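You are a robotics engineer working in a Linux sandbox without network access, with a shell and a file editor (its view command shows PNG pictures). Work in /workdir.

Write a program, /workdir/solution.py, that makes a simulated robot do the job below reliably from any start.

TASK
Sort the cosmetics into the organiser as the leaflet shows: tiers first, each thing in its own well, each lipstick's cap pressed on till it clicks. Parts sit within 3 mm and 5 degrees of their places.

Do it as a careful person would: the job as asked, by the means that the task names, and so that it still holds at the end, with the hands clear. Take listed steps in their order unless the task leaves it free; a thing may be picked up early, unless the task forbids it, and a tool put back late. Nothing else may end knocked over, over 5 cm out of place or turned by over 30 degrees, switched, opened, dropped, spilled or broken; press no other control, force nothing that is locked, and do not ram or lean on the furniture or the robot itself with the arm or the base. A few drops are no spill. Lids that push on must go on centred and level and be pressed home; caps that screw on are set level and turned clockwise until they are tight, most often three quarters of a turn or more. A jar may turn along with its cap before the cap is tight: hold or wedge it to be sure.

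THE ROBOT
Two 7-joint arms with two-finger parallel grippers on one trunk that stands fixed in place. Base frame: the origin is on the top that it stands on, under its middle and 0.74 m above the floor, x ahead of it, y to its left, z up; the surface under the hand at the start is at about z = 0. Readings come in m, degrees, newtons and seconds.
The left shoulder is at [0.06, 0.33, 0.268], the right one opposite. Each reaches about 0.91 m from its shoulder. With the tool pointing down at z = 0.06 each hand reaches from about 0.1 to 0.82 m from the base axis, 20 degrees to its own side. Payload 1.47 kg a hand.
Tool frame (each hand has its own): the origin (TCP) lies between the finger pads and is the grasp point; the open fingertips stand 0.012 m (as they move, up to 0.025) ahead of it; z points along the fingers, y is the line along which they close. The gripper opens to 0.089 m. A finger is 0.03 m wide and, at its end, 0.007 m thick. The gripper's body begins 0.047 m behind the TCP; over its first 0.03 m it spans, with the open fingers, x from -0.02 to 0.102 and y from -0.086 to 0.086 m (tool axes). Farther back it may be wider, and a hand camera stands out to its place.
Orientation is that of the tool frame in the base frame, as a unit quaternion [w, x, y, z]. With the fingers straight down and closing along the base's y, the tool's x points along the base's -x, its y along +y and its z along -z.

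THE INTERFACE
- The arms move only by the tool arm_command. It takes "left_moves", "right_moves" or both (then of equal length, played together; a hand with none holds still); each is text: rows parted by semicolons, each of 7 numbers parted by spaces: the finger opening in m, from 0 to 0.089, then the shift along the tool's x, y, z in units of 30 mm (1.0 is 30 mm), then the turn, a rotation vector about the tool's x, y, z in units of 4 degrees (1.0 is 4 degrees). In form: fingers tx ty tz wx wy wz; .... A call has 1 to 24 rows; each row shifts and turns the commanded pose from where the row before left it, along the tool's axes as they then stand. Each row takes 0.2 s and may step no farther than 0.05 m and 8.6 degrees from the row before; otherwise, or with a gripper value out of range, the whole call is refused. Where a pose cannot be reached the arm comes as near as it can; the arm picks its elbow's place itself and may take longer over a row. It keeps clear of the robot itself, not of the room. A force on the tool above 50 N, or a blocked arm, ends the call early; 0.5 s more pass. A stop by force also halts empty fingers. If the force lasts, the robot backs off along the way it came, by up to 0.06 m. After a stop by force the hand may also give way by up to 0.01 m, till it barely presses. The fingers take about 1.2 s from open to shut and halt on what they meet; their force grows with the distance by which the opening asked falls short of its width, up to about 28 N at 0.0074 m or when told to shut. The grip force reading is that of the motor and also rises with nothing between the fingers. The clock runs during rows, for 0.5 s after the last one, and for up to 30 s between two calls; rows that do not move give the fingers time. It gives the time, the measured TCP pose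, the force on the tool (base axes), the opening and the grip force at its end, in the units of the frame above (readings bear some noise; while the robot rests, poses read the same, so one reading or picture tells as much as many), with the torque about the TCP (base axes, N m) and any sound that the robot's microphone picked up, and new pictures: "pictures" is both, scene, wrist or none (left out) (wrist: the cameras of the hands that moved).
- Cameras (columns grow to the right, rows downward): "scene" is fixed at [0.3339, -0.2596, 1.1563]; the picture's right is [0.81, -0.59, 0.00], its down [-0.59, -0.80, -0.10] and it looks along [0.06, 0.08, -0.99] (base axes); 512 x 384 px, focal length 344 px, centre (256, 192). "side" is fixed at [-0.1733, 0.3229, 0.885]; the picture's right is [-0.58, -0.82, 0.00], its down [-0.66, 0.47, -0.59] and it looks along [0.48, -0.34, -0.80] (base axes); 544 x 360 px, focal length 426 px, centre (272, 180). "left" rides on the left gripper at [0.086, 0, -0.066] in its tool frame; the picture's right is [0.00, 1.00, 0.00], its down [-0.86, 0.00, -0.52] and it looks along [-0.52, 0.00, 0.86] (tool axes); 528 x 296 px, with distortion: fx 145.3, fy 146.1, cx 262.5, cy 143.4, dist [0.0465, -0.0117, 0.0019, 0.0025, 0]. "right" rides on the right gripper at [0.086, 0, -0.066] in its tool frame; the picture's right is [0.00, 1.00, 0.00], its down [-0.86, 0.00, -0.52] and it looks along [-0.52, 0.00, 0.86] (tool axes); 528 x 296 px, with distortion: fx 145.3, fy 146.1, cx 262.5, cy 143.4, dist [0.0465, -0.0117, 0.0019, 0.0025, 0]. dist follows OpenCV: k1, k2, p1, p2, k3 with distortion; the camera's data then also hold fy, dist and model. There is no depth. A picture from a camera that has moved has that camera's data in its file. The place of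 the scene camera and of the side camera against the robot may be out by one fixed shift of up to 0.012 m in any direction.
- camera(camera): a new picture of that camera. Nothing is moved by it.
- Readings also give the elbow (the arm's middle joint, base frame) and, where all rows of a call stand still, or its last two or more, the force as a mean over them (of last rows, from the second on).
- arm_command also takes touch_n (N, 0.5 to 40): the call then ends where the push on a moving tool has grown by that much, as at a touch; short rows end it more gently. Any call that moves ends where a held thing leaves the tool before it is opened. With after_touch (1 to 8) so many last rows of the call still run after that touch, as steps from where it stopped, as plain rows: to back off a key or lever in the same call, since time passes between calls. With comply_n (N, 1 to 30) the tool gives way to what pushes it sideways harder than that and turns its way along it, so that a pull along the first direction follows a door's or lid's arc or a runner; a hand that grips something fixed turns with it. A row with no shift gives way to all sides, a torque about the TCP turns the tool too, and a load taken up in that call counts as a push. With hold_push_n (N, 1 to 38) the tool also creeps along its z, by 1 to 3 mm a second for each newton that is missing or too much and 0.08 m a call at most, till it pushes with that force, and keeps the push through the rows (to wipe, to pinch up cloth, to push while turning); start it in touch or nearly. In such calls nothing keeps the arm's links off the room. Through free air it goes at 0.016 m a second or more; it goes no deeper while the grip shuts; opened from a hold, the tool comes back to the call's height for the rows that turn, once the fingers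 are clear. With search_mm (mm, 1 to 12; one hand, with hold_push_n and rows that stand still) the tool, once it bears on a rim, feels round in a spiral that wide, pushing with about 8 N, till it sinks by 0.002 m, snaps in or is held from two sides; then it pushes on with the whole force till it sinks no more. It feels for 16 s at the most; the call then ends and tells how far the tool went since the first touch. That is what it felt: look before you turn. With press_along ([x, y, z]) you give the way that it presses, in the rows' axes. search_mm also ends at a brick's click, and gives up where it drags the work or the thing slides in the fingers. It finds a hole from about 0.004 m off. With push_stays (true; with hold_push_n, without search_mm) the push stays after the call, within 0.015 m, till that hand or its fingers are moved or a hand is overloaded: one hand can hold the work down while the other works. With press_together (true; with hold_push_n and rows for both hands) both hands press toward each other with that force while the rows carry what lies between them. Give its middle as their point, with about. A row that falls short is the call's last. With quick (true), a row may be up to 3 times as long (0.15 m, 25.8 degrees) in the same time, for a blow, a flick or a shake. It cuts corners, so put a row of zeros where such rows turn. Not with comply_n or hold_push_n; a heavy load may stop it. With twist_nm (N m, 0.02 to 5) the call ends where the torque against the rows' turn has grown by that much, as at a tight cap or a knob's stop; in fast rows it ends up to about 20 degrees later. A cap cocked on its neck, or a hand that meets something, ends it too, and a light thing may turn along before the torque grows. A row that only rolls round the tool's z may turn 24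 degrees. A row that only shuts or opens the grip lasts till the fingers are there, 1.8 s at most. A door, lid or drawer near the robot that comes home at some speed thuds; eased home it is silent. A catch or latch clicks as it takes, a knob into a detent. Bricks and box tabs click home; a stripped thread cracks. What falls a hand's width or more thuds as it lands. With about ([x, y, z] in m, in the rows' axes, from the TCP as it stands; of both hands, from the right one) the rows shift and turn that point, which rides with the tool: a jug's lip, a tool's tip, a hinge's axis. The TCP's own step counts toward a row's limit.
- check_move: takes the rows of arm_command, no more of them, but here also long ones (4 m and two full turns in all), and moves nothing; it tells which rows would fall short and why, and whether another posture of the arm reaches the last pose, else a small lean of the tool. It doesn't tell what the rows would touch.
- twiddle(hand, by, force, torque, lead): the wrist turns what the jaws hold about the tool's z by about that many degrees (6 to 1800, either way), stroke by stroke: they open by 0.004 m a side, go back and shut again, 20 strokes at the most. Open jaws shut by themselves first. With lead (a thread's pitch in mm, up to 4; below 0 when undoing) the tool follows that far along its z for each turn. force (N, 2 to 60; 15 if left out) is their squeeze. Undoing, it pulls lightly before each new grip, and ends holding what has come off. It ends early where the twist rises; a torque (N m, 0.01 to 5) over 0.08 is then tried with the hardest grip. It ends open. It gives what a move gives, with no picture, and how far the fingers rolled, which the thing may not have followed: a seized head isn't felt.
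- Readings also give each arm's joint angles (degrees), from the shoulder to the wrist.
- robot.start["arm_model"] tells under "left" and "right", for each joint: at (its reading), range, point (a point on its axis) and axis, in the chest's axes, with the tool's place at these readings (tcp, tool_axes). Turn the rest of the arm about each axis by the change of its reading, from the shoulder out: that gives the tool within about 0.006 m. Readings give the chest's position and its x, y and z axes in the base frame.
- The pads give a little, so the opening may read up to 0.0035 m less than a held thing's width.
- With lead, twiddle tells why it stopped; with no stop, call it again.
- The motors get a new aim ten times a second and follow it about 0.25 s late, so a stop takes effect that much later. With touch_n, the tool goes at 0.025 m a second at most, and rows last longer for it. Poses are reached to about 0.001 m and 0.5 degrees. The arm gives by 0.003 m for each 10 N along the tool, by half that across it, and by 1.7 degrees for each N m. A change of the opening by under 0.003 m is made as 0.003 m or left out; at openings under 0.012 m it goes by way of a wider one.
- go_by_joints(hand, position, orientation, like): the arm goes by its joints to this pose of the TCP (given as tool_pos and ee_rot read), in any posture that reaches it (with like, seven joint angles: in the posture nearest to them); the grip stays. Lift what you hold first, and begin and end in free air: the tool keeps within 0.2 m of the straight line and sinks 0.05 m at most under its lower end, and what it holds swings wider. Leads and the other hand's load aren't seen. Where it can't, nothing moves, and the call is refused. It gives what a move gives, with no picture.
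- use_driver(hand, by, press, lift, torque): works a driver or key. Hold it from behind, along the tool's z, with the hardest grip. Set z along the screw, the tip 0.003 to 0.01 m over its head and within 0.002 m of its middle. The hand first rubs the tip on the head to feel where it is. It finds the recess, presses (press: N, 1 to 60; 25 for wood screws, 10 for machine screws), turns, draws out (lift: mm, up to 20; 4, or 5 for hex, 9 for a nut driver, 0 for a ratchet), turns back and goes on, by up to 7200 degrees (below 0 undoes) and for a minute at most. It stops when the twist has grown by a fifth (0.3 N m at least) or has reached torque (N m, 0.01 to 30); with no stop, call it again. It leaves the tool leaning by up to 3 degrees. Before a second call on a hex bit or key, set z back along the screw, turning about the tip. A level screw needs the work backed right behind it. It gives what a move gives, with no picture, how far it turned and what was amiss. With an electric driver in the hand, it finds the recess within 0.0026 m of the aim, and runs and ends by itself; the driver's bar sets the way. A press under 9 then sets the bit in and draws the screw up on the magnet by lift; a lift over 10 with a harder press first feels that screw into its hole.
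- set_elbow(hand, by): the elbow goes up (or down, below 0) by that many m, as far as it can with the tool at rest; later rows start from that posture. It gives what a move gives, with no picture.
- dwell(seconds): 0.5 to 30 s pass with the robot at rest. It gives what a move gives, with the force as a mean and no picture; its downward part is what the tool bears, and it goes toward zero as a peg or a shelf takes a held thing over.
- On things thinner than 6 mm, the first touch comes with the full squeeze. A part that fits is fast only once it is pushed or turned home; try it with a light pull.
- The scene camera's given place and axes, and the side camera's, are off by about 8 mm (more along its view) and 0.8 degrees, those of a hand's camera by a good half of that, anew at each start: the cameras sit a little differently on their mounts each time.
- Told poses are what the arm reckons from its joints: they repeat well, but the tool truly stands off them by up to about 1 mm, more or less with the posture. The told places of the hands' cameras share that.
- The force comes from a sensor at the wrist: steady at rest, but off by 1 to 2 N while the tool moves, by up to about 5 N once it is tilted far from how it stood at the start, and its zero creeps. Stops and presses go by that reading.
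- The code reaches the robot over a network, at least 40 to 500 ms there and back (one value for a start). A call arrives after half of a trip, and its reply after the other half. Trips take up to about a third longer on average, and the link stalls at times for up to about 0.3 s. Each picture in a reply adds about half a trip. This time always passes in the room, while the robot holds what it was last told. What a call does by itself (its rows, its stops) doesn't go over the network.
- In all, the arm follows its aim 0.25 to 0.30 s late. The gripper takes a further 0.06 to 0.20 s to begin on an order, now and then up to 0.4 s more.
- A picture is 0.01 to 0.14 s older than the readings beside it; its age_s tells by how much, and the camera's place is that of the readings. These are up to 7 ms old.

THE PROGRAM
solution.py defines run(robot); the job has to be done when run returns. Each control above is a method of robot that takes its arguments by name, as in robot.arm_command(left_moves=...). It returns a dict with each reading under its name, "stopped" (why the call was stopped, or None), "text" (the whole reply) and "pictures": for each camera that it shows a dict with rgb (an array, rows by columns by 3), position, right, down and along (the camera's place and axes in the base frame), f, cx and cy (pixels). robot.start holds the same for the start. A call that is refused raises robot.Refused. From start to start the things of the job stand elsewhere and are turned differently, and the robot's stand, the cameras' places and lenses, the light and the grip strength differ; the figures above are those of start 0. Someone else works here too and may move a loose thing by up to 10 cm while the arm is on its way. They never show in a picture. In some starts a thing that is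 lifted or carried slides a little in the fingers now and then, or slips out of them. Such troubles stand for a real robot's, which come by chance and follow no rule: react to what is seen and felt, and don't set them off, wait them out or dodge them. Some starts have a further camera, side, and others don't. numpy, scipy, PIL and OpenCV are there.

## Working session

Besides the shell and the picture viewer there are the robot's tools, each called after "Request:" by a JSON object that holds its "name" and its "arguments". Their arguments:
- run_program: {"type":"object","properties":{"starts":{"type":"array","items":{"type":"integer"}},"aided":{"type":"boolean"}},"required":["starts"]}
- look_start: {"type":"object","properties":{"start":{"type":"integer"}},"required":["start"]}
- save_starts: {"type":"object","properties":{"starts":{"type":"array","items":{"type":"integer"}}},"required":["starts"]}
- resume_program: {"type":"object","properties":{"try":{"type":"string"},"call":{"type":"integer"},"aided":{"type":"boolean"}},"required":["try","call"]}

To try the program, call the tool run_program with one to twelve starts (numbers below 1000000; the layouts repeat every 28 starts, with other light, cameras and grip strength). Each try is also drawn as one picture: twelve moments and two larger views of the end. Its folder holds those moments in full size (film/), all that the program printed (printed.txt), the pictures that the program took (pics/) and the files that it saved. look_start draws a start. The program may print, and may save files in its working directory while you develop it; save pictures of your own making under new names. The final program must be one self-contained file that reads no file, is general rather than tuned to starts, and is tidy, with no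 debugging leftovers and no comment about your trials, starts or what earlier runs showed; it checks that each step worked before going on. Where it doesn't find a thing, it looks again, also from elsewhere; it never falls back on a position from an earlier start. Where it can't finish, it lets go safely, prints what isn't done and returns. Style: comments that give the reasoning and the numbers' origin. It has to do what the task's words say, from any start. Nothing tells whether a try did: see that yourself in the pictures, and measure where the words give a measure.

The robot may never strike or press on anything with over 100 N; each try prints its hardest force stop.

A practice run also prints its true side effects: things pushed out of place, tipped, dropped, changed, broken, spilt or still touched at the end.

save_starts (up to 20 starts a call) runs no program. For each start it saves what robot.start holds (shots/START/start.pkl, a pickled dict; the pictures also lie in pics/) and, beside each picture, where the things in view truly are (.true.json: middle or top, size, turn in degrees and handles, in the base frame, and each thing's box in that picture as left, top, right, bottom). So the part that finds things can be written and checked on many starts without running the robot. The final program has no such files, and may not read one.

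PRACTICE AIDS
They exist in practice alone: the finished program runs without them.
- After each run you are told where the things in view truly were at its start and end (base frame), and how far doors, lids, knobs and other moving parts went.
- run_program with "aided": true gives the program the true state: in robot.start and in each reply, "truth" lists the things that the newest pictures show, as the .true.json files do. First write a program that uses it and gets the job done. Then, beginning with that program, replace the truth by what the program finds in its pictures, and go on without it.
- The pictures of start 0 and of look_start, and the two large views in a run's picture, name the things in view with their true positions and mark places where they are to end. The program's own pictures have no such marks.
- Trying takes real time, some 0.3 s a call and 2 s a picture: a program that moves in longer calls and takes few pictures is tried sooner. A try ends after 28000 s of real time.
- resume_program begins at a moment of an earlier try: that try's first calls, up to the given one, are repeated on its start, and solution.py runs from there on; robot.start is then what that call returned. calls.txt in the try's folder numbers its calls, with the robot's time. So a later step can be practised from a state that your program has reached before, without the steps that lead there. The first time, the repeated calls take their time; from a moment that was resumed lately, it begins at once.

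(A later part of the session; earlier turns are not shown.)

```bash
cd /workdir; cat src/f_plan.py src/b4_hand.py
```

```text
# ---------------------------------------------------------------------------------------------
# Choosing how to hold a thing
# ---------------------------------------------------------------------------------------------

PAD_LENGTH, PAD_HALF_WIDTH = 36.0, 15.5
LEAST_PLAY, MOST_PLAY = 2.5, 6.0     # between an open finger and the thing
LEAN = 35.0      # a lying thing is taken 55 off the upright, and stood up at 35 the other way


class Hold:
    """A way to hold a body, given by the pose of the fingertips in the body's frame."""

    def __init__(self, body, tips, cost=0.0):
        points = transform(inverse(tips), body.shape.skin)
        points = abs(points[points[:, 2] < 2])
        on_pads = (points[:, 0] < PAD_HALF_WIDTH) & (points[:, 2] < PAD_LENGTH)
        self.width = 2 * np.max(points[on_pads, 1], initial=0)
        self.span = 2 * np.max(points[:, 1], initial=0)      # what the open fingers have to pass
        self.tool, self.cost = tips @ shift(z=-fingertip(self.width)), cost


def upright_holds(body, leans=(0, -18, 18)):
    """From above. A lean gets the wrist away from the shoulder, or the hand from a tall thing."""
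    shape, frame = body.shape, np.eye(4)
    if not shape.round:         # a tier is taken by its top 11, which stands over its neighbour's
        places = [((x, 0, shape.height - 11), abs(x) / 15) for x in (0, -30, 30, -60, 60)]
    elif body.pose[2, 2] < 0:
        places, frame = [((0, 0, shape.height - 20), 0)], upside_down(shape)
    else:
        heights = TIP_HEIGHTS.get(body.name) or TIP_HEIGHTS[body.name.split()[-1]]
        places = [((0, 0, z), 1.5 * rank) for rank, z in enumerate(heights)]
    yaws = range(0, 360, 180 if spins(body, np.eye(4)) else 15)
    return [Hold(body, frame @ shift(z=PAD_HALF_WIDTH * np.sin(np.radians(abs(lean))))
                 @ tool_pose(place, yaw, lean), cost + abs(lean) / 6)
            for lean in leans for place, cost in places for yaw in yaws]


def unrolled(pose):
    """The turn about a lying body's own axis that points its x down."""
    return turn(z=heading(-pose[2, :2]))


def across_holds(body):
    """Across a lying body, or else by its ends; the tips stay 3 over the floor if it lies level."""
    height, holds = body.shape.height, []
    level = lying(body.shape) @ unrolled(lying(body.shape)) @ inverse(unrolled(body.pose))
    places = [(height / 2, 0), (height / 2, 90)] if height < 60 else [(height / 2, 0), (height / 4, 0)]
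    for (z, yaw), back, lean in itertools.product(places, (0, 180), (0, -25, 25, -45)):
        x, y, z = transform(level, np.array([0, 0, z]))
        slant = np.sin(np.radians(lean))
        tips = tool_pose((x, y, 0), yaw + back, lean) @ shift(x=-10 * slant)
        tips[2, 3] = max(z - 12, 3) + PAD_HALF_WIDTH * abs(slant)
        holds.append(Hold(body, inverse(level) @ tips, yaw / 45 + abs(x) / 12 + abs(lean) / 8))
    return holds


def rolling_holds(body):
    """By the uppermost 11 of a tier on its side or its top, and by how much it is rolled."""
    roll = 90 * round(np.degrees(np.arctan2(*body.pose[2, 1:3])) / 90)
    tall = 2 * body.shape.half[1] if roll % 180 else body.shape.height
    middle = shift(z=body.shape.height / 2) @ turn(x=-roll)
    return [Hold(body, middle @ tool_pose((x, 0, tall / 2 - 11), yaw), abs(x) / 15)
            for x in (0, -30, 30, -60, 60) for yaw in (0, 180)], roll


def leaning_hold(body, frame):
    """Slanting, from the end that the frame's z points to; its x is down when the body lies.

    The tips' lower corners stay 3 over the floor both when it lies and when it stands.
    """
    rise = 15.5 - (lying(body.shape) @ shift(z=19))[2, 3]
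    return Hold(body, frame @ tool_pose((-max(rise, 0), 0, 19), 0, LEAN))


def backed_off(tool):
    """Fingers that are tipped sideways come and go along their length, or they would hook."""
    return tool @ shift(z=-25 * (abs(tool[2, 1]) > 0.1))


def hand_balls(opening):
    return np.r_[finger_balls(opening), HOUSING]


def loaded_balls(body, grip, width):
    hull = transform(grip, body.shape.hull)
    return np.r_[hand_balls(width), np.c_[hull, np.zeros(len(hull))]]


class Planner:
    """Weighs tool poses by the room round the hand and by how well the arm reaches them."""

    def __init__(self, scene, arms):
        self.scene, self.arms = scene, arms
        self.working = arms[0]       # the other arm waits out of the way
        self.tried = []              # arms and tool poses that have come to nothing

    def room(self, poses, balls, ignored):
        """The least distance from the balls, at any of the poses, to anything on the table."""
        points = transform_all(np.array(poses), balls[:, :3]).reshape(-1, 3)
        radii, least = np.tile(balls[:, 3], len(poses)), 99.0
        for body in self.scene.known():
            if body not in ignored:
                near = np.linalg.norm(points - body.centre(), axis=1) < body.shape.reach + radii + 20
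                least = np.min(body.distance(points[near]) - radii[near], initial=least)
        return least

    def wall_room(self, poses, balls):
        """The same for the wall. The table's sides are out of sight beyond 930, so that counts too."""
        x, y, _ = transform_all(np.array(poses), balls[:, :3]).transpose(2, 0, 1)
        return (np.minimum(self.scene.wall - 10 - x, 930 - abs(y)) - balls[:, 3]).min()

    def free_room(self, poses, balls, held=None):
        """The least of all. Tall things of unknown shape are taken to be as high as the leaflet."""
        points = transform_all(np.array(poses), balls[:, :3]).reshape(-1, 3)
        tall = np.maximum(on_map(self.scene.tall_room, points), points[:, 2] - 270)
        return min(self.room(poses, balls, (held,)), self.wall_room(poses, balls),
                   (tall - np.tile(balls[:, 3], len(poses))).min())

    def failures(self, arm, tool):
        return sum(other is arm and np.less(gap(pose, tool), (8, 20)).all() for other, pose in self.tried)

    def raised(self, pose, balls, held=None):
        """The pose over this one at which the balls pass over all that stands on the table."""
        tops = [body.top() for body in self.scene.parts if body.pose is not None and body is not held]
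        # The tallest thing, 116 high, may stand anywhere if someone has moved it.
        lowest = (transform(pose, balls[:, :3])[:, 2] - balls[:, 3]).min()
        return shift(z=max(max(tops + [116]) + 18 - lowest, 0)) @ pose

    def route(self, arm, goal, balls):
        """The poses of a way high over the table to over the goal: a plain arc if that has room,
        else one that is drawn in or out or goes higher."""
        ends = [self.raised(pose, balls, arm.held) for pose in (arm.pose(), goal)]
        enough = min(self.free_room(ends, balls, arm.held), 12) - 2
        best, most = None, -np.inf
        detours = itertools.product(range(0, 200, 40), (0, 70, -70, 140, -140, 220))
        for extra, pull in sorted(detours, key=lambda detour: np.abs(detour).sum()):
            start, end = (shift(z=extra) @ pose for pose in ends)
            joints = arm.posture(end)
            if joints is not None:
                path = [start] + arm.arc(start, end, joints, pull)
                room = self.free_room(path, balls, arm.held)
                if room > most and (not pull or arm.posture(path[len(path) // 2]) is not None):
                    best, most = path, room
                    chosen = extra, pull  # DEV
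            if most > enough:
                break
        if best is None or self.wall_room(best, balls) < min(self.wall_room(ends, balls), 0) - 10:
            raise Trouble("the %s arm has no way there" % arm.side)
        note('travel', arm.side, best[-1][:3, 3], tool_yaw(best[-1]), 'room', most, chosen)  # DEV
        return best

    def finger_room(self, tool, body, hold, under):
        """The room for the hand, opened as little as will do, on its way down to this pose."""
        opening = hold.span + 2 * LEAST_PLAY
        balls = hand_balls(opening)
        balls[:-len(HOUSING), 2] += 0.5 * (fingertip(hold.width) - fingertip(opening))
        # The tips work 2 or 3 over the floor on purpose, so what is under them isn't counted.
        return self.room([shift(z=z) @ tool for z in (4, 25, 50, 80, 120)], balls, (body, under))

    def opening(self, tool, body, hold, under=None):
        """Shares the room evenly between the inside and the outside of the fingers."""
        play = (self.finger_room(tool, body, hold, under) + LEAST_PLAY) / 2
        return hold.span + 2 * np.clip(play, LEAST_PLAY, MOST_PLAY)

    def stance(self, arm, tool, body, hold, under=None):
        """The cost of working on the body at this tool pose, coming down from above."""
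        loaded = loaded_balls(body, inverse(hold.tool), hold.width)
        if (np.linalg.norm(tool[:2, 3] - arm.shoulder[:2]) > 860 or self.wall_room([tool], loaded) < 0
                or hold.span + 2 * LEAST_PLAY > WIDEST
                or (transform(tool, HOUSING[:, :3])[:, 2] - HOUSING[:, 3]).min() < 8):
            return np.inf
        room, closed = self.finger_room(tool, body, hold, under), finger_balls(hold.width)
        # Nothing else, such as a tray's rim, may come between the fingers as they close.
        if (room < 1.2 or self.room([shift(z=1.5) @ tool], closed, (body, under)) < 0
                or (transform(tool, closed[:, :3])[:, 2] - closed[:, 3]).min() < 0):
            return np.inf
        low = arm.posture(tool)
        high = None if low is None else arm.posture(self.raised(tool, loaded, body))
        if high is None:
            return np.inf
        foot = (tool @ inverse(hold.tool))[:3, 3] + [0, 0, 20]
        sight = np.linspace(foot, transform(tool, CAMERA[:3, 3]), 16)
        hidden = self.room([np.eye(4)], np.c_[sight, np.full(16, 6)], (body, under)) < 0
        spare = np.min([np.minimum(q - arm.limits[:, 0], arm.limits[:, 1] - q) for q in (low, high)], 0)
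        stretch = np.maximum(0, [75, 35] - np.minimum(low, high)[[3, 5]]).sum()
        # The robot keeps an arm about 140 from the other one's shoulder.
        crowding = max(0, 230 - np.linalg.norm(
            (tool @ WRIST)[:2, 3] - arm.shoulder[:2] * [1, -1])) / 3
        unknown = (on_map(self.scene.tall_room, transform(tool, HOUSING[:, :3])) < HOUSING[:, 3]).any()
        return (max(0, 10 - room) ** 2 / 8 + 1.5 * hidden + abs(low[[2, 4]]).sum() / 60
                + np.maximum(0, 25 - spare).sum() / 10 + (stretch + crowding) / 5
                + 6 * unknown + 3 * self.failures(arm, tool))

    def choose(self, body, holds, goals, arms=None, under=None, in_hand=False):
        """The cheapest arm, hold and goal, and their cost. Goals come as (pose, cost)."""
        costs, best, least = {}, None, np.inf

        def stance(arm, pose, hold, under):
            key = arm, round(hold.span), (np.round(pose @ hold.tool, 1) + 0.0).tobytes()
            if key not in costs:
                costs[key] = self.stance(arm, pose @ hold.tool, body, hold, under)
            return costs[key]

        goals = sorted(goals, key=lambda goal: goal[1])
        for hold, arm in itertools.product(holds, arms or self.arms):
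            cost = hold.cost + (arm is not self.working)
            if cost < least and not in_hand:
                cost += stance(arm, body.pose, hold, None)
            for goal, extra in goals:
                if cost + extra >= least:
                    break
                total = cost + extra + stance(arm, goal, hold, under)
                if total < least:
                    best, least = (arm, hold, goal), total
        return best, least

    def homeward(self, body):
        """Into its place, with the label to the front if the fingers have room for that."""
        turns = [0] if not body.shape.round else range(0, 360, 180 if body.shape.crimp else 15)
        goals = [(body.home() @ turn(z=yaw), 4.0 * (yaw > 0 and body not in self.scene.caps))
                 for yaw in turns]
        return self.choose(body, upright_holds(body), goals, under=body.holder)

    def spots(self, body, count):
        """For each arm, the best free spots with their cost: roomy, handy and near the base."""
        spots, room = self.scene.free_spots(body)
        chosen = []
        for arm in self.arms:
            reach = np.linalg.norm(spots[:, :2] - arm.shoulder[:2], axis=1)
            costs = (np.maximum(0, 110 - room) / 10 + np.maximum(0, abs(reach - 450) - 150) / 20
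                     + np.linalg.norm(spots - self.scene.base.centre(), axis=1) / 150)
            for _ in range(count):
                if costs.min(initial=np.inf) < np.inf:
                    chosen.append((spots[costs.argmin()], costs.min()))
                    costs[np.linalg.norm(spots - chosen[-1][0], axis=1) < 100] = np.inf
        return chosen

    def resting_poses(self, body, rest, count=4, step=30):
        """Poses on the free spots at which the body itself has room, with their cost."""
        skin = np.c_[body.shape.hull, np.zeros(len(body.shape.hull))]
        goals = [(shift(*spot) @ turn(z=yaw) @ rest, cost) for spot, cost in self.spots(body, count)
                 for yaw in range(0, 360, step)]
        return [goal for goal in goals if self.room([goal[0]], skin, (body,)) > 20
                and nearest(transform(goal[0], body.shape.hull), self.scene.clutter).min() > 20]

    def relay(self, body):
        """To a spot from where it can be taken home, by the other arm or with another hold."""
        place, goals = body.pose, []
        for body.pose, cost in self.resting_poses(body, np.eye(4), 3, 360 if body.shape.round else 45):
            cost += self.homeward(body)[1]
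            goals += [(body.pose @ turn(z=yaw), cost) for yaw in range(0, 360, 30 if body.shape.round else 360)]
        body.pose = place
        return self.choose(body, upright_holds(body), goals)[0]

    def laying(self, body, holds, roll):
        """Lays the body where the leaning hand can get at its top; roll's x is to point down."""
        rest, hold = lying(body.shape), leaning_hold(body, roll)
        goals = [(goal, cost + min(self.stance(arm, goal @ hold.tool, body, hold) for arm in self.arms))
                 for goal, cost in self.resting_poses(body, rest @ unrolled(rest) @ inverse(roll))]
        return self.choose(body, holds, goals)

    def righting(self, body):
        """The next move toward standing: upside down it is laid over, lying it is stood up. What
        sticks in a well, or leans where the fingers can't get low, is lifted out by its top."""
        shape, up = body.shape, body.pose[2, 2]
        if up < -0.9:
            rolls = [turn(z=yaw) for yaw in range(0, 360, 180 if shape.crimp else 30)]
            holds = [leaning_hold(body, roll @ upside_down(shape)) for roll in rolls]
            k = np.argmin([min(self.stance(arm, body.pose @ hold.tool, body, hold) for arm in self.arms)
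                           for hold in holds])
            plan = self.laying(body, [holds[k]], rolls[k])[0]
        else:
            roll = unrolled(body.pose)
            plan, cost = self.choose(body, [leaning_hold(body, roll)], self.resting_poses(body, np.eye(4)))
            if cost > 12:
                plan = self.laying(body, across_holds(body), roll)[0] or plan
        if plan is None and abs(up) > 0.3:
            goals = self.resting_poses(body, (standing if up > 0 else upside_down)(shape), 2, 60)
            plan = self.choose(body, upright_holds(body, (0, -20, 20, -45, 45)), goals)[0]
        return plan

    def rolling(self, body):
        """A tier is tipped over its lower edge, 12 past its balance, and then comes down on the
        next face by itself."""
        holds, roll = rolling_holds(body)
        wide, tall = np.ptp(transform(turn(x=roll), body.shape.hull), axis=0)[1:]
        rest = grounded(body.shape, turn(x=roll - np.sign(roll) * (np.degrees(np.arctan2(wide, tall)) + 12)))
        hand = hand_balls(wide + 2 * MOST_PLAY)
        lowest = (transform(rest @ holds[0].tool, hand[:, :3])[:, 2] - hand[:, 3]).min()
        return self.choose(body, holds, self.resting_poses(body, shift(z=max(10 - lowest, 0)) @ rest))[0]

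    def drawing(self, body):
        """Where a finger has no room beside a fallen thing, the shut fingertips draw it clear by
        its top. Gives the arm, the tool's pose on it, the tool's stroke and the thing's own.

        A round thing rolls under the tips, half as far as they go, and must stay under them.
        """
        shape = body.shape
        if shape.round and abs(body.pose[2, 2]) > 0.3:
            return None
        holds = across_holds(body) if shape.round else rolling_holds(body)[0]

        def best_room(pose):
            return min(max(self.finger_room(pose @ hold.tool, body, hold, None) for hold in holds), 6)

        skin = transform(body.pose, shape.skin)
        spot = transform(body.pose, np.array([0, 0, shape.height * (0.35 if shape.round else 0.5)]))
        spot[2] = skin[np.linalg.norm((skin - spot)[:, :2], axis=1) < 16, 2].max()
        flanks = np.c_[skin, 0 * skin[:, 0]][skin[:, 2] > skin[:, 2].min() + 5]
        along = heading(body.pose[:3, 2 if shape.round else 0])
        best, most = None, best_room(body.pose) + 3
        for bearing, far in itertools.product((along + 90, along - 90), (7, 13, 19)):
            way = turn(z=bearing)[:3, 0]
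            stroke, gain = shift(*way * far * (1 + shape.round)), best_room(shift(*way * far) @ body.pose)
            if gain > most and self.room([shift(*way * 4), stroke], flanks, (body,)) > 1:
                for arm, yaw in itertools.product(self.arms, (bearing, bearing + 180)):
                    tips = tool_pose(spot + way * (13 - far) * shape.round, yaw)
                    empty = Hold(body, inverse(body.pose) @ shift(z=body.top() + 3 - spot[2]) @ tips)
                    tools = [move @ tips @ shift(z=-fingertip(0)) for move in (np.eye(4), stroke)]
                    if (gain > most and self.room(tools, hand_balls(0), (body,)) > 1
                            and all(self.stance(arm, tool, body, empty) < 30 for tool in tools)):
                        best, most = (arm, tools[0], stroke, shift(*way * far)), gain
        return best

    def camera_bearing(self):
        return heading(self.working.pose()[:3, 0])

    def vantage(self, point, bearing, slope, distances, target=None):
        """An arm and a tool pose whose camera looks down on the point from this bearing."""
        arms, balls = sorted(self.arms, key=lambda arm: arm is not self.working), hand_balls(WIDEST)
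        for distance, arm, swing, aside in itertools.product(
                distances, arms, (0, 20, -20), (0, 60, -60)):
            eye = point + distance * (turn(z=bearing + swing) @ turn(y=-slope))[:3, 0]
            tool = tool_pose(eye, bearing + swing + aside + 180) @ shift(*-CAMERA[:3, 3])
            sight = np.c_[np.linspace(point, eye, 24)[2:], np.full(22, 4)]
            if (self.free_room([shift(z=z) @ tool for z in (0, 40, 80)], balls) > 8
                    and not self.failures(arm, tool)
                    and (target is None or self.room([np.eye(4)], sight, (target,)) > 0)
                    and all(arm.posture(pose) is not None for pose in (tool, self.raised(tool, balls)))):
                return arm, tool
        return None
# ---------------------------------------------------------------------------------------------
# The hand, as balls (x, y, z, radius) in the tool frame
# ---------------------------------------------------------------------------------------------

WIDEST = 89.0
CAMERA = make_pose((86.45, 0, -66)) @ turn(y=-31.14) @ turn(z=90)


def fingertip(opening):
    """How far the tips stand ahead of the TCP: each finger swings on links 55 long."""
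    return np.sqrt(55 ** 2 - (min(opening, WIDEST) / 2 - 9) ** 2) - 29.9


def balls(start, end, radius, half_width):
    """A slab of balls between two (y, z) points, and its mirror image."""
    count = int(np.linalg.norm(np.subtract(end, start)) / (1.3 * radius)) + 2
    across = np.linspace(radius - half_width, half_width - radius, int(1.4 * half_width / radius) + 1)
    return [(x, side * y, z, radius) for y, z in np.linspace(start, end, count)
            for x in across for side in (-1, 1)]


def finger_balls(opening):
    y, z = opening / 2, fingertip(opening)
    pivot, root = np.array([35, -91]), np.array([y + 26, z - 61])
    out, ahead = unit(root - pivot)
    knee = pivot + 45 * np.array([out, ahead]) + 18 * np.array([ahead, -out])
    return np.array(balls((y + 3.5, z - 3.5), (y + 3.5, z - 38), 3.6, 15.5)      # the pad's plate
                    + balls((y + 5, z - 15), (y + 8, z - 35), 4, 15.5)           # its back
                    + balls((y + 9, z - 36), root, 8, 15)                        # the finger's root
                    + balls(root, knee, 8, 10) + balls(knee, pivot, 8, 10)       # outer link
                    + balls((y + 11, z - 46), (20, -76), 7, 19))                 # inner link


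HOUSING = np.array(balls((0, -67), (30, -67), 20, 20) + balls((0, -105), (15, -105), 38, 38)
                   + [(0, 0, z, 50) for z in (-150, -200, -250)]                 # the wrist
                   + [(x, 0, 0.6 * x - 130, 9) for x in (44, 54, 64, 74)]        # the camera's strut
                   + [(90, 0, -73, 21)])                                         # the camera
```

```bash
cd /workdir; cat src/c_vision.py
```

```text
# ---------------------------------------------------------------------------------------------
# Seeing
# ---------------------------------------------------------------------------------------------

RAY_STOPS = np.r_[2.5, 4, np.arange(6, 40, 3), np.arange(42, 190, 6)]


class View:
    """One picture of a hand camera, undistorted, with the place that it was taken from."""

    def __init__(self, arm):
        picture = arm.reply["pictures"][arm.side]
        self.arm, self.width = arm, arm.width()
        self.lens = np.array([[picture["f"], 0, picture["cx"]],
                              [0, picture["fy"], picture["cy"]], [0, 0, 1]])
        self.size = picture["rgb"].shape[1::-1]
        maps = cv2.initUndistortRectifyMap(self.lens, np.array(picture["dist"]), None, self.lens,
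                                           self.size, cv2.CV_32FC1)
        self.rgb = cv2.remap(picture["rgb"], *maps, cv2.INTER_CUBIC, borderMode=cv2.BORDER_REPLICATE)
        self.framed = ((maps[0] > 2) & (maps[0] < self.size[0] - 3)
                       & (maps[1] > 2) & (maps[1] < self.size[1] - 3))
        # The camera's axes are told with more digits than the tool's.
        axes = Rotation.from_matrix(np.transpose(
            [picture[key] for key in ("right", "down", "along")])).as_matrix()
        self.tool = make_pose(arm.pose()[:3, 3], axes @ CAMERA[:3, :3].T)
        # In logarithms an edge is as strong in shadow as in light.
        self.smooth = cv2.GaussianBlur(self.rgb.astype(np.float32), (0, 0), 0.7)
        self.logs = np.log(self.smooth + 20)
        across, down = (cv2.Sobel(self.logs, -1, *order, scale=1 / 8) for order in ((1, 0), (0, 1)))
        self.grain = np.stack([(across ** 2 - down ** 2).sum(-1), 2 * (across * down).sum(-1)], -1)
        self.refresh()

    def aim(self):
        self.camera = self.tool @ self.arm.mount
        self.eye = self.camera[:3, 3]
        self.matrix = self.lens @ inverse(self.camera)[:3]

    def refresh(self):
        """Works out what depends on the camera's mount and tint."""
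        self.aim()
        self.codes = colour_codes(np.log((self.smooth + BLACK_LEVEL) * self.arm.tint))
        hidden = np.pad(~self.framed[3:-3, 3:-3], 3, constant_values=True).astype(np.uint8)
        hand = finger_balls(self.width)
        pixels, depths = self.project(transform(self.tool, hand[:, :3]))
        for pixel, depth, radius in zip(pixels, depths, hand[:, 3]):
            size = radius * self.lens[0, 0] / depth + self.arm.doubt
            cv2.circle(hidden, (round(pixel[0]), round(pixel[1])), round(size), 1, -1)
        housing = self.project(transform(self.tool, np.array([[37.0, 0, -52]])))[0][0, 1]
        hidden[int(housing - 2 * self.arm.doubt):] = 1
        self.clear = hidden == 0

    def without(self, bodies):
        """A copy in which the pixels of these bodies don't count."""
        view, covered = copy.copy(self), np.zeros(self.clear.shape, np.uint8)
        for body in bodies:
            pixels, depths = self.project(transform(body.pose, body.shape.hull))
            if depths.min() > 10:
                cv2.fillConvexPoly(covered, cv2.convexHull(pixels.astype(np.int32)), 1)
        view.clear = self.clear & (covered == 0)
        return view

    def project(self, points):
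        seen = points @ self.matrix[:, :3].T + self.matrix[:, 3]
        depths = np.maximum(seen[..., 2], 10)
        return np.where(seen[..., 2:] > 10, seen[..., :2] / depths[..., None], -99), depths

    def cells(self, points):
        """The row and column that each point falls on; what is outside falls on the frame."""
        pixels = self.project(points)[0] + 0.5
        return (np.clip(pixels[..., 1], 0, self.size[1] - 1).astype(int),
                np.clip(pixels[..., 0], 0, self.size[0] - 1).astype(int))

    def light(self, points):
        """The median brightness at the points, as a logarithm."""
        return np.median(np.log((self.smooth[self.cells(points)] + BLACK_LEVEL)).mean(1))

    def normals(self, points, tangents):
        way = unit(self.project(points + 0.1 * tangents)[0] - self.project(points)[0])
        return np.stack([way[..., 1], -way[..., 0]], -1)


def white_balance(views):
    """The gains that give the table its usual colour: it is the commonest one near that."""
    grid = np.stack(np.meshgrid(np.arange(100, 560, 12), np.arange(-700, 600, 12), [0]), -1)
    samples = []
    for view in views:
        cells = view.cells(grid)
        near = np.linalg.norm(grid - view.eye, axis=-1) < 500
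        samples.append(np.log(view.smooth[cells][view.clear[cells] & near] + BLACK_LEVEL))
    away = np.vstack(samples) - np.log(np.add(PAINTS["wood"][:3], BLACK_LEVEL))
    hues, cast = away - away.mean(1, keepdims=True), np.zeros(3)
    for width in (0.15, 0.1, 0.07, 0.05, 0.05):
        weights = np.exp(-0.5 * ((hues - cast) ** 2).sum(1) / width ** 2)
        cast = np.average(hues, 0, weights)
    return np.exp(-np.average(away, 0, weights))


def bare_table(views, points):
    """From -1 to 1: how sure it is that wood shows at these points, in the two best views."""
    evidence = [np.full(points.shape[:-1], -1.0)] * 2
    for view in views:
        cells = view.cells(points)
        near = np.linalg.norm(points - view.eye, axis=-1) < 650
        evidence.append(np.where(view.clear[cells] & near,
                                 EVIDENCE[PAINT_INDEX["wood"], view.codes[cells]], -1))
    return np.sort(evidence, axis=0)[-2:].mean(0)


def rough_mount(views):
    """The camera's place to 2 mm, from where the open fingers stand in its pictures.

    The black fingers are all that is dark in every picture. Points just inside their outline
    are compared with points just outside it, for each shift of the camera.
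    """
    light = np.percentile([view.logs.mean(2) for view in views], 80, axis=0)
    light = np.minimum(light, np.median(light) - 0.3).astype(np.float32)
    view = views[0]
    y, z = view.width / 2 + 0.6, fingertip(view.width)
    corners = [(-14, y, z - 36), (-14, y, z - 2), (14, y + 0.5, z - 1.2),
               (14, y + 6, z - 1.2), (15.5, y + 7.5, z - 20)]
    points, tangents = (np.vstack(part) for part in zip(*(
        line_mark(start, end, 2.0) for start, end in zip(corners, corners[1:]))))
    points, tangents = np.r_[points, points * [1, -1, 1]], np.r_[tangents, tangents * [-1, 1, -1]]
    points = transform(view.tool, points)
    across = view.normals(points, tangents @ view.tool[:3, :3].T)
    grid = np.stack(np.meshgrid(*[np.arange(-6, 7)] * 3), -1).reshape(-1, 1, 3)
    best = np.zeros(3)
    for step in (3.0, 1.0, 0.25):
        shifts = best + step * grid
        pixels = view.project(points - shifts @ view.camera[:3, :3].T)[0]
        outside, inside = (cv2.remap(light, (pixels + side * (1 + step) * across).astype(np.float32),
                                     None, cv2.INTER_LINEAR) for side in (1, -1))
        best = shifts[(outside - inside).sum(1).argmax(), 0]
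    return view.arm.mount @ shift(*best)


def transform_all(poses, points):
    return points @ poses[:, :3, :3].transpose(0, 2, 1) + poses[:, None, :3, 3]


class Sighting:
    """The parts of a body that a view would show if the body stood at about this pose."""

    def __init__(self, view, body, pose, others):
        self.view, self.body, self.pose, shape = view, body, pose, body.shape
        eye = transform(inverse(pose), view.eye)
        centre = body.centre(pose)
        way = unit(view.eye - centre)
        self.blockers = [other for other in others if other is not body and np.linalg.norm(
            np.cross(way, other.centre() - centre)) < shape.reach + other.shape.reach]
        facing = (shape.normals * unit(eye - shape.skin)).sum(1)
        chosen = np.nonzero(facing > 0.15)[0]
        chosen = chosen[self._visible(shape.skin[chosen])]
        self.skin, self.paints = shape.skin[chosen], shape.skin_paints[chosen]
        depths = view.project(transform(pose, self.skin))[1]
        self.pixel_counts = (shape.areas * facing)[chosen] * (view.lens[0, 0] / depths) ** 2
        points, tangents = shape.edges(eye)
        chosen = self._visible(points)
        self.points, self.tangents = points[chosen], tangents[chosen]
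        self.across = view.normals(transform(pose, self.points), self.tangents @ pose[:3, :3].T)
        self.scale = view.lens[0, 0] / np.maximum(
            np.linalg.norm(eye - self.points, axis=1), 100)        # pixels per mm

    def _visible(self, local):
        points = transform(self.pose, local)
        visible = self.view.clear[self.view.cells(points)] & (points[:, 2] > -20)
        rays = points[:, None] + RAY_STOPS[:, None] * unit(self.view.eye - points)[:, None]
        own = transform(inverse(self.pose), rays[visible])
        visible[visible] = self.body.shape.distance(own).min(1) > -0.7
        for other in self.blockers:
            visible[visible] = other.distance(rays[visible]).min(1) > 1.0
        return visible

    def rate(self, poses):
        """For each pose: the sums of colour and of edge evidence, and their weights."""
        view = self.view
        cells = view.cells(transform_all(poses, self.skin))
        colour = (EVIDENCE[self.paints, view.codes[cells]] * view.clear[cells]) @ self.pixel_counts
        cells = view.cells(transform_all(poses, self.points))
        x, y = self.across.T
        power = np.maximum((view.grain[cells] * np.c_[x * x - y * y, 2 * x * y]).sum(-1), 0)
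        edge = (power / (power + EDGE_POWER) * view.clear[cells]) @ self.scale ** 2
        return np.array([colour, edge]), np.array([self.pixel_counts.sum(), (self.scale ** 2).sum()])

    def measure(self, pose, reach):
        """Finds each edge point's edge within so many pixels, to a fraction of a pixel.

        Gives the points in the body's frame, the pixels found, their normals and their weights.
        """
        view, points = self.view, transform(pose, self.points)
        pixels = view.project(points)[0]
        across = view.normals(points, self.tangents @ pose[:3, :3].T)
        steps = np.arange(-reach - 1, reach + 1.01, 0.5)
        strip = (pixels[:, None, None] + steps[:, None, None] * across[:, None, None]
                 + np.array([-0.8, 0, 0.8])[:, None] * (across @ [[0, 1], [-1, 0]])[:, None, None])
        strip = strip.reshape(len(points), -1, 2).astype(np.float32)
        values = cv2.remap(view.logs, strip, None, cv2.INTER_CUBIC)
        values = np.exp(0.7 * values).reshape(len(points), len(steps), 3, 3).mean(2)
        slope = np.linalg.norm(values[:, 2:] - values[:, :-2], axis=2)
        before, at, after, steps = slope[:, :-2], slope[:, 1:-1], slope[:, 2:], steps[2:-2]
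        merit = ((at > before) & (at >= after)) * np.sqrt(at) * np.exp(-1.4 * (steps / reach) ** 2)
        best = np.arange(len(points)), merit.argmax(1)
        before, at, after = before[best], at[best], after[best]
        offsets = steps[best[1]] + 0.25 * (before - after) / np.minimum(before - 2 * at + after, -1e-6)
        contrast = at / (0.7 * np.linalg.norm(values[:, len(steps) // 2 + 2], axis=1) / np.sqrt(3))
        weights = np.clip(contrast / 0.12 - 0.15, 0, 1) * (merit[best] > 0)
        return self.points, pixels + offsets[:, None] * across, across, weights


EDGE_POWER = 0.05 ** 2


def sightings(views, body, pose, others, most=8):
    """Sightings from the nearest views that show some of the body."""
    centre = body.centre(pose)
    found = []
    for view in sorted(views, key=lambda view: np.linalg.norm(view.eye - centre)):
        hull = transform(pose, body.shape.hull)
        if len(found) < most and view.clear[view.cells(hull)].mean() > 0.15:
            sighting = Sighting(view, body, pose, others)
            if len(sighting.points) >= 8:
                found.append(sighting)
    return found


def likeness(seen, poses):
    """How well the pictures agree with each pose: colour from -1 to 1 and edges from 0 to 1."""
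    if not seen:
        return np.zeros((2, len(poses)))
    sums, weights = (sum(part) for part in zip(*(sighting.rate(poses) for sighting in seen)))
    return sums / (weights + [30, 3])[:, None]       # a glimpse of a few pixels counts for little


def twists(values):
    """Poses from rows of a shift and a rotation vector."""
    poses = np.tile(np.eye(4), (len(values), 1, 1))
    poses[:, :3, 3] = values[:, :3]
    poses[:, :3, :3] = Rotation.from_rotvec(np.radians(values[:, 3:])).as_matrix()
    return poses


def twist(values):
    return twists(values[None])[0]


def spread_out(cells, yaws):
    """A pose at every cell for every yaw."""
    return twists(np.c_[np.repeat(cells, len(yaws), axis=0), np.zeros((len(cells) * len(yaws), 2)),
                        np.tile(yaws, len(cells))])


def spins(body, pose):
    """Whether turning the body about an upright changes its look."""
    return not body.shape.round or body.shape.crimp > 0 or abs(pose[2, 2]) < 0.9


def on_table(body, pose, span):
    """The freedom of a body that rests on something level: a frame, and how far the body may be
    out along and about that frame's axes."""
    yaw = min(np.degrees(span / (body.shape.crimp or body.shape.reach)), 40) * spins(body, pose)
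    return shift(*body.centre(pose)), np.array([span, span, 0, 0, 0, yaw])


def anyhow(body, pose, span):
    """The freedom of a body that may lie at any height and slant. The frame's x runs along it."""
    shape, swing = body.shape, np.degrees(span / body.shape.reach)
    frame = make_pose(body.centre(pose), pose[:3, :3]) @ turn(y=-90 * shape.round)
    roll = 1.5 * span * (shape.crimp > 0 or not shape.round)
    return frame, np.array([span, span, span, roll, swing, swing])


def settle(seen, pose, freedom):
    """The likest pose within a freedom, by grids that grow finer."""
    frame, spans = freedom
    grid = np.stack(np.meshgrid(*[np.arange(-3, 4) if span else [0] for span in spans]), -1)
    best, steps = np.zeros(6), spans / 3
    while True:
        values = best + grid.reshape(-1, 6) * steps
        poses = frame @ twists(values) @ (inverse(frame) @ pose)
        colour, edge = likeness(seen, poses)
        # Coarse steps may straddle an edge. Of two poses that look alike the nearer one wins.
        k = (colour + edge * min(1.5, 3 / steps[:3].max())
             - 0.02 * ((values / (spans + 1e-9)) ** 2).sum(1)).argmax()
        if steps[:3].max() < 1:
            return poses[k]
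        best, steps = values[k], steps / 2.2


def slopes_of(view, points, across):
    """How each edge point's pixel moves along its normal as the point moves."""
    pixels, depths = view.project(points)
    rows = view.matrix[:, :3]
    return (across @ rows[:2] - np.outer((across * pixels).sum(1), rows[2])) / depths[:, None], pixels


def twist_rows(slopes, points, frame):
    """The same for a shift (mm) and a turn (degrees) of the points in this frame."""
    moments = np.radians(np.cross(points - frame[:3, 3], slopes))
    return np.c_[slopes @ frame[:3, :3], moments @ frame[:3, :3]]


def adjust(seen, freedoms, calibrate=False):
    """Moves bodies till their edges fit best. freedoms maps each body to its freedom.

    The cameras move on their mounts as well: freely and for good in a calibration, otherwise a
    little and for this fit alone, so that far and slanting edges count for no more than is due.
    """
    arms = list(dict.fromkeys(sighting.view.arm for sighting in seen))
    order = {thing: 6 * k + np.arange(6) for k, thing in enumerate([*freedoms, *arms])}
    play = np.repeat([3, 1] if calibrate else [0.3, 0.15], 3)
    sigmas = np.concatenate([sigma for _, sigma in freedoms.values()] + [play] * len(arms))
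    starts, mounts = {body: body.pose for body in freedoms}, {arm: arm.mount for arm in arms}

    def aim(values):
        for arm in arms:
            arm.mount = mounts[arm] @ twist((values * sigmas)[order[arm]])
        for sighting in seen:
            sighting.view.aim()

    values = np.zeros(len(sigmas))
    for number, reach in enumerate((2.5, 2, 1.5)):
        edges = [sighting.measure(sighting.body.pose, reach) for sighting in seen]
        for tolerance in (4, 1.5, 0.6) if number == 0 else (0.5, 0.35):
            normal, pull = np.eye(len(sigmas)), -values
            for sighting, (local, found, across, weights) in zip(seen, edges):
                view, body = sighting.view, sighting.body
                points = transform(body.pose, local)
                slopes, pixels = slopes_of(view, points, across)
                misses = ((found - pixels) * across).sum(1)
                weights = weights / (1 + (misses / tolerance) ** 2)
                columns = np.r_[order[body], order[view.arm]]
                rows = np.c_[twist_rows(slopes, points, freedoms[body][0]),
                             -twist_rows(slopes, points, view.camera)] * sigmas[columns]
                # Neighbouring points err together, so each counts as if 0.7 pixels out.
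                normal[np.ix_(columns, columns)] += rows.T * weights @ rows / 0.7 ** 2
                pull[columns] += rows.T * weights @ misses / 0.7 ** 2
            values = values + np.linalg.solve(normal, pull)
            for body, (frame, _) in freedoms.items():
                body.pose = frame @ twist((values * sigmas)[order[body]]) @ inverse(frame) @ starts[body]
            aim(values)
    if not calibrate:
        aim(0 * values)


def candidates(views, body, rest, cells, yaws, count):
    """The few places among the cells (x, y, z of the floor) that look most like the body.

    rest is the body's pose over a cell. First the upright over each cell is tested for any of
    the body's colours, then the best cells are tested with its whole skin at every turn.
    """
    shape = body.shape
    top = transform(rest, shape.hull)[:, 2].max()
    palette = EVIDENCE[[PAINT_INDEX[paint] for paint in set(shape.paints) - {"any"}]].max(0)
    probes = cells[:, None] + np.outer([0.35, 0.6, 0.9], [0, 0, top])
    sums, weights = 0, 0.3
    for view in views:
        at = view.cells(probes)
        weight = view.clear[at] * (300 / np.linalg.norm(probes - view.eye, axis=-1)) ** 4
        sums, weights = sums + (palette[view.codes[at]] * weight).sum(1), weights + weight.sum(1)
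    cells = cells[np.argsort(-sums / weights)[:min(1500, 12000 // len(yaws))]]
    places = spread_out(cells, yaws)
    poses = places @ rest
    few = np.searchsorted(np.cumsum(shape.areas), (np.arange(90) + 0.5) / 90 * shape.areas.sum())
    points = transform_all(poses, shape.skin[few]).astype(np.float32)
    normals = (shape.normals[few] @ poses[:, :3, :3].transpose(0, 2, 1)).astype(np.float32)
    sums, weights = 0, 2.0
    for view in views:
        at, way = view.cells(points), view.eye.astype(np.float32) - points
        length = np.sqrt(np.einsum("ijk,ijk->ij", way, way))
        weight = view.clear[at] * np.maximum(np.einsum("ijk,ijk->ij", normals, way), 0) / length
        weight *= (300 / length) ** 3
        sums = sums + (EVIDENCE[shape.skin_paints[few], view.codes[at]] * weight).sum(1)
        weights = weights + weight.sum(1)
    merits, best = sums / weights, []
    apart = 1.5 * max(shape.half.min(), shape.radius)
    while len(best) < count and merits.max() > -0.5:
        k = merits.argmax()
        best.append(poses[k])
        merits[np.linalg.norm(places[:, :3, 3] - places[k, :3, 3], axis=1) < apart] = -1
    return best
```

```bash
cd /workdir; cat src/d_arm.py; cat dev/rec.py dev/drop.py; cat tmp/ed.py
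```

```text
# ---------------------------------------------------------------------------------------------
# Arms
# ---------------------------------------------------------------------------------------------

ROW_SHIFT, ROW_TURN, ROWS_PER_CALL = 30.0, 4.0, 24    # the units and the limit of arm_command
MOST_TURN = 7.5                                        # a row may turn by 8.6
SPARE = np.array([15, 8, 15, 4, 15, 8, 15])            # kept free at the ends of each joint's range
SWIFT, EASY, FEEL, CREEP = 30, 12, 4, 1.5              # row lengths; a row takes 0.2 s
PARKED = np.array([-145, 45, 107, 95, -43, 99, 40.0])  # the upper arm leans back and outward
WRIST = shift(z=-250)
TOUCH = 5.0                                            # the force reads 2 N off while moving


class Arm:
    """One arm: its kinematics, its camera's calibration and what its hand holds."""

    def __init__(self, robot, side):
        self.robot, self.side = robot, side
        self.outward = 1 if side == "left" else -1
        self.reply = robot.start
        model = robot.start["arm_model"][side]
        chest = make_pose(np.multiply(robot.start["chest position"], 1000),
                          np.transpose(robot.start["chest axes"]))
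        self.zero, self.limits = np.array(model["at"]), np.array(model["range"])
        self.pivots = transform(chest, np.multiply(model["point"], 1000))
        self.axes = unit(np.array(model["axis"]) @ chest[:3, :3].T)
        self.tool = chest @ make_pose(np.multiply(model["tcp"], 1000),
                                      np.transpose(model["tool_axes"]))
        self.shoulder = self.pivots[0]
        self.opening = WIDEST
        self.mount, self.tint = CAMERA, np.ones(3)    # the camera's pose on the tool, its gains
        self.doubt = 9                                # pixels by which the mount may be out
        self.held, self.grip = None, None    # the body in the hand and its pose in the tool frame
        self.held_width = self.taken_from = None
        self.clicks = 0                      # how many snaps the microphone has heard

    def pose(self):
        w, x, y, z = self.reply[self.side + "_ee_rot"]
        return make_pose(np.multiply(self.reply[self.side + "_tool_pos"], 1000),
                         Rotation.from_quat([x, y, z, w]).as_matrix())

    def width(self):
        return 1000 * self.reply[self.side + "_gripper_width"]

    def joints(self):
        return np.array(self.reply[self.side + "_joint angles"])

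    def forward(self, joints):
        """The tool's pose, and each joint's pivot and axis, at these joint angles."""
        pose, pivots, axes = np.eye(4), [], []
        for pivot, axis, angle in zip(self.pivots, self.axes, joints - self.zero):
            pivots.append(transform(pose, pivot))
            axes.append(pose[:3, :3] @ axis)
            pose = pose @ shift(*pivot) @ turn(*(axis * angle)) @ shift(*-pivot)
        return pose @ self.tool, np.array(pivots), np.array(axes)

    def azimuth(self, pose):
        return heading((pose @ WRIST)[:3, 3] - self.shoulder)

    def posture(self, goal, last_joint=0.0):
        """Joint angles for a tool pose, or None where it is out of reach.

        The elbow is kept high, clear of all that stands on the table. It swings out only as far
        as it takes to keep the last joint, within half a turn of last_joint, off its stops.
        """
        joints = np.array([self.azimuth(goal) * self.axes[0, 2], -10, 0, 130, 0, 60, 0.0])
        pose, _, axes = self.forward(joints)
        roll = heading((inverse(pose) @ goal)[:3, 0]) * (axes[6] @ pose[:3, 2])
        joints[6] = np.clip(last_joint + wrap(roll - last_joint), -160, 160)
        for _ in range(30):
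            pose, pivots, axes = self.forward(joints)
            miss = np.r_[goal[:3, 3] - pose[:3, 3], 5 * rotation_vector(goal @ inverse(pose))]
            slopes = np.r_[np.radians(np.cross(axes, pose[:3, 3] - pivots)).T, 5 * axes.T]
            excess = joints - np.clip(joints, self.limits[:, 0] + SPARE, self.limits[:, 1] - SPARE)
            pull = np.array([0, 0, 0.004, 0, 0.002, 0, 0]) + 0.05 * (excess != 0)
            away = np.where(excess != 0, excess, joints)
            step = np.linalg.lstsq(np.r_[slopes, np.diag(pull), 0.003 * np.eye(7)],
                                   np.r_[miss, -pull * away, np.zeros(7)], rcond=None)[0]
            joints = np.clip(joints + step * min(1, 20 / (abs(step).max() + 1e-9)),
                             self.limits[:, 0] + 3, self.limits[:, 1] - 3)
            if abs(step).max() < 0.3:
                break
        distance, angle = gap(self.forward(joints)[0], goal)
        bent = joints[3] > 50 and joints[5] > 15      # a straight elbow or wrist loses its way
        return joints if distance < 0.5 and angle < 0.2 and bent else None

    @staticmethod
    def line(start, goal, step):
        """Poses along a straight line, a row apart; the start is left out."""
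        way, spin = goal[:3, 3] - start[:3, 3], rotation_vector(inverse(start) @ goal)
        count = int(max(np.linalg.norm(way) / step, np.linalg.norm(spin) / MOST_TURN)) + 1
        return [shift(*way * part) @ start @ turn(*spin * part)
                for part in np.arange(1, count + 1) / count]

    def arc(self, start, goal, joints, pull):
        """Poses that swing the wrist round the shoulder, rolled as the last joint allows.

        Halfway the wrist is drawn in by pull, though to no nearer than 260. A hand that leans far
        comes upright to roll, or it might get into line with the forearm, where the wrist flips.
        """
        def polar(pose):
            return np.array([np.linalg.norm((pose @ WRIST)[:2, 3] - self.shoulder[:2]),
                             self.azimuth(pose), pose[2, 3], tool_yaw(pose)])

        def pose_at(part):
            radius, azimuth, z, _ = first + part * change
            radius -= min(max(radius - 260, 0), pull * np.sin(np.pi * part) ** 0.7)
            yaw = first[3] + change[3] * np.clip((part - begin) / (1 - end - begin), 0, 1)
            shares = np.clip([1 - 4 * part, 4 * part - 3] if begin or end else [1 - part, part], 0, 1)
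            pose = tool_pose((0, 0, z), yaw) @ turn(*shares @ leans)
            x, y = self.shoulder[:2] + radius * turn(z=azimuth)[:2, 0] - (pose @ WRIST)[:2, 3]
            return shift(x, y) @ pose

        first, change = polar(start), polar(goal) - polar(start)
        leans = np.array([rotation_vector(inverse(tool_pose((0, 0, 0), tool_yaw(pose))) @ pose)
                          for pose in (start, goal)])
        begin, end = 0.25 * (np.linalg.norm(leans, axis=1) > 20)
        roll = (joints[6] - self.joints()[6]) * (self.axes[6] @ self.tool[:3, 2])
        change[3] = change[1] - roll + wrap(change[3] - change[1] + roll)
        fine, poses = [pose_at(part) for part in np.arange(1, 200) / 200] + [goal], [start]
        for pose, following in zip(fine, fine[1:]):
            if np.greater(gap(poses[-1], following), (SWIFT, MOST_TURN)).any():
                poses.append(pose)
        return poses[1:] + [goal]

    def rows(self, steps):
        return {self.side + "_moves": ";".join(" ".join("%.5f" % value for value in (
            self.opening / 1000, *step[:3, 3] / ROW_SHIFT, *rotation_vector(step) / ROW_TURN))
            for step in steps)}

    def reaches(self, goal):
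        """Whether the robot expects to get there in a line, from the posture that it has."""
        return "short" not in self.robot.check_move(**self.rows([inverse(self.pose()) @ goal]))["text"]

    def send(self, steps, **options):
        """One call, of steps in the tool's own frame. Returns why it was stopped, or None."""
        self.hear(self.robot.arm_command(**self.rows(steps), **options))
        return self.reply["stopped"]

    def hear(self, reply):
        self.reply = reply
        self.clicks += any(word in str(reply.get("heard")) for word in ("snap", "click"))
        if self.held:
            body = self.held
            body.pose = self.pose() @ self.grip
            if "left the tool" in str(reply["stopped"]) or self.width() < 0.4 * self.held_width:
                self.held = None
                self.fingers(self.held_width + 6)      # it may have landed between them
                raise Lost("the %s has slipped out of the fingers" % body.name, body)

    def follow(self, poses, **options):
        """Steps are reckoned from the measured pose, which takes out the arm's slack."""
        for first in range(0, len(poses), ROWS_PER_CALL):
            part = [self.pose()] + poses[first:first + ROWS_PER_CALL]
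            distance, angle = gap(*part[:2])
            if distance > 49 or angle > 8.5:
                return "it fell short"
            if self.send([inverse(a) @ b for a, b in zip(part, part[1:])], **options):
                return self.reply["stopped"]
        return None

    def move(self, goal, step, **options):
        return self.follow(self.line(self.pose(), goal, step), **options)

    def feel(self, goal, step=FEEL):
        """Moves gently. Tells whether the hand met something on the way."""
        return bool(self.move(goal, step, touch_n=TOUCH))

    def lift(self, height):
        self.move(shift(z=height) @ self.pose(), EASY)

    def swing(self, poses):
        """Follows an arc in stages of 30 degrees round the shoulder.

        The arm picks its elbow's place itself and lets it lag in a swing, till it hangs low or
        gets stuck at a joint's stop. So the elbow is brought after, stage by stage.
        """
        azimuths = [self.azimuth(pose) for pose in poses]
        stages = abs(np.subtract(azimuths, azimuths[0])) // 30
        for stage in np.unique(stages):
            stopped = self.follow([poses[k] for k in np.nonzero(stages == stage)[0]])
            if stopped:
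                return stopped
            self.mend_posture(20)
        return None

    def mend_posture(self, tolerance):
        joints = self.posture(self.pose(), self.joints()[6])
        if joints is not None and abs(joints - self.joints())[2] > tolerance:
            before = self.joints()  # DEV
            self.change_posture(joints)
            note('  elbow', before[[0, 1, 2, 6]], joints[[0, 1, 2, 6]], self.joints()[[0, 1, 2, 6]])  # DEV

    def change_posture(self, joints):
        """Swings the elbow, the tool at rest. That only makes room, so a refusal is let pass."""
        x, y, z, w = Rotation.from_matrix(self.pose()[:3, :3]).as_quat().tolist()
        try:
            self.hear(self.robot.go_by_joints(hand=self.side, like=joints.tolist(), orientation=[w, x, y, z],
                                              position=list(self.reply[self.side + "_tool_pos"])))
        except self.robot.Refused as refusal:
            print("the %s elbow stays where it is: %s" % (self.side, refusal))

    def align(self, goal):
        for _ in range(3):
            distance, angle = gap(self.pose(), goal)
            if distance < 0.3 and angle < 0.17 or self.feel(goal):
                break

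    def stay(self, rows, **options):
        return self.send([np.eye(4)] * rows, **options)

    def push_down(self, rows, force, **options):
        """Straight down, however the tool leans."""
        self.stay(rows, hold_push_n=force, press_along=(-self.pose()[2, :3]).tolist(), **options)

    def fingers(self, opening):
        """A row that only works the grip lasts till the fingers are there."""
        if abs(min(opening, WIDEST) - self.opening) > 0.5:
            self.opening = min(opening, WIDEST)
            self.stay(3)

    def look(self):
        self.stay(1, pictures="wrist")
        return View(self)



_NOTES = []
_REC = [None]
_JOB = []
_STATES = {}
_init = Job.__init__


def _new_init(self, robot):
    _init(self, robot); _JOB[:] = [self]


Job.__init__ = _new_init


def note(*items):
    def text(x):
        if isinstance(x, (np.ndarray, list, tuple)):
            return '[' + ' '.join(text(float(v)) for v in np.ravel(x)) + ']'
        if isinstance(x, (float, np.floating)):
            return ('%.2f' % x if abs(x) < 3 else '%.1f' % x if abs(x) < 100 else '%.0f' % x).replace('0.', '.', int(abs(x) < 0.995))
        return str(x)
    line = '%d ' % (len(_REC[0]._log) - 1 if _REC[0] else 0) + ' '.join(map(text, items))
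    _NOTES.append(line)
    if _REC[0] and _JOB:
        j = _JOB[0]
        _STATES[len(_REC[0]._log) - 1] = dict(
            pose={b.name: b.pose for b in j.scene.known()}, done=[b.name for b in j.scene.parts if b.done],
            arms={a.side: (a.mount, a.tint, a.held and a.held.name, a.grip) for a in j.arms})
    if _REC[0] is None or _REC[0]._echo:
        print(line)


class _Recorder:
    def __init__(self, robot, echo=False):
        self._r = robot; self.start = robot.start; self.Refused = robot.Refused; self._echo = echo
        self._log = [('start', {}, self._strip(robot.start))]
    def _strip(self, r):
        r = dict(r); r['pictures'] = {k: {a: (b if a != 'rgb' else int(b.astype('int64').sum())) for a, b in p.items()} for k, p in r.get('pictures', {}).items()}
        return r
    def __getattr__(self, name):
        def call(**kw):
            try:
                r = getattr(self._r, name)(**kw)
            except self.Refused as e:
                self._log.append((name, kw, str(e))); raise
            self._log.append((name, kw, self._strip(r)))
            if r.get('heard'): note('heard', r['heard'])
            if len(self._log) % 40 == 0: self._save()
            return r
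        return call
    def _save(self):
        import pickle
        pickle.dump(_STATES, open('states.pkl', 'wb'))
        if self._echo: return
        pickle.dump(self._log, open('log.pkl', 'wb'))
        open('notes.txt', 'w').write('\n'.join(_NOTES) + '\n')


_run = run


def run(robot, echo=False):
    rec = _REC[0] = _Recorder(robot, echo)
    try:
        _run(rec)
    finally:
        rec._save()


import random
_rng = random.Random()
_drops = {}
_send = Arm.send
MODE = '@MODE@'


def _dropping(self, steps, **options):
    b = self.held
    if b is None or not _drops.get('on'):
        self._plan = None
        return _send(self, steps, **options)
    if getattr(self, '_plan', None) is None:
        p, most = ((0.8, 2) if MODE == 'tiers' else (0.15, 1)) if not b.shape.round else (0.4, 1)
        self._plan = self.reply['clock'] + _rng.uniform(3, 14) if _rng.random() < p and _drops.get(b.name, 0) < most else 1e9
    n = max(int((self._plan - self.reply['clock']) / 0.2), 0)
    if n < len(steps) and 'hold_push_n' not in options and 'pictures' not in options:
        _drops[b.name] = _drops.get(b.name, 0) + 1
        key = self.side + '_moves'
        first = [self.rows(steps[:n])[key]] if n else []
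        self.opening = self.held_width + 6
        reply = dict(self.robot.arm_command(**{key: ';'.join(first + [self.rows((steps[n:] + [np.eye(4)] * 2)[:2])[key]])}))
        reply['stopped'] = 'left the tool (DEV)'
        note('DROP', b.name, b.centre(self.pose() @ self.grip), np.multiply(reply[self.side + '_tool_pos'], 1000))
        self._plan = None
        self.hear(reply)
    return _send(self, steps, **options)


Arm.send = _dropping
_survey = Job.survey


def _survey_then(self):
    _survey(self)
    _rng.seed(int(self.arms[0].robot.start['left_tool_pos'][2] * 1e4) + int(self.scene.base.pose[1, 3] / 10))
    if MODE == 'tiers':
        body = _rng.choice(self.scene.tiers)
        for _ in range(_rng.choice([1, 2])):
            try:
                body.pose = rolled(body, body.pose, 180)
                note('DEVROLL', body.name)
                self.shift_over(body, self.planner.rolling(body))
            except Trouble as t:
                note('DEVTROUBLE', t); self.clear_hand(); self.forget(body)
            self.seek_lost()
            if body.pose is None: break
    _drops['on'] = True


Job.survey = _survey_then
if MODE == 'tiers':
    def _sort(self):
        self.survey()
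        self.work_through(self.scene.tiers, self.finished)
        note('END', [float(b.done) for b in self.scene.tiers])
        self.scene.parts = self.scene.tiers
    Job.sort = _sort
def edit(path, *pairs):
    p='/workdir/src/'+path;s=open(p).read()
    for a,b in zip(pairs[::2],pairs[1::2]):
        assert s.count(a)==1,(path,s.count(a),a[:70])
        s=s.replace(a,b)
    open(p,'w').write(s)
def between(path,start,end,new):
    p='/workdir/src/'+path;s=open(p).read()
    assert s.count(start)==1,(path,start)
    i=s.index(start);j=s.index(end,i+1) if end else len(s)
    open(p,'w').write(s[:i]+new+s[j:])
```

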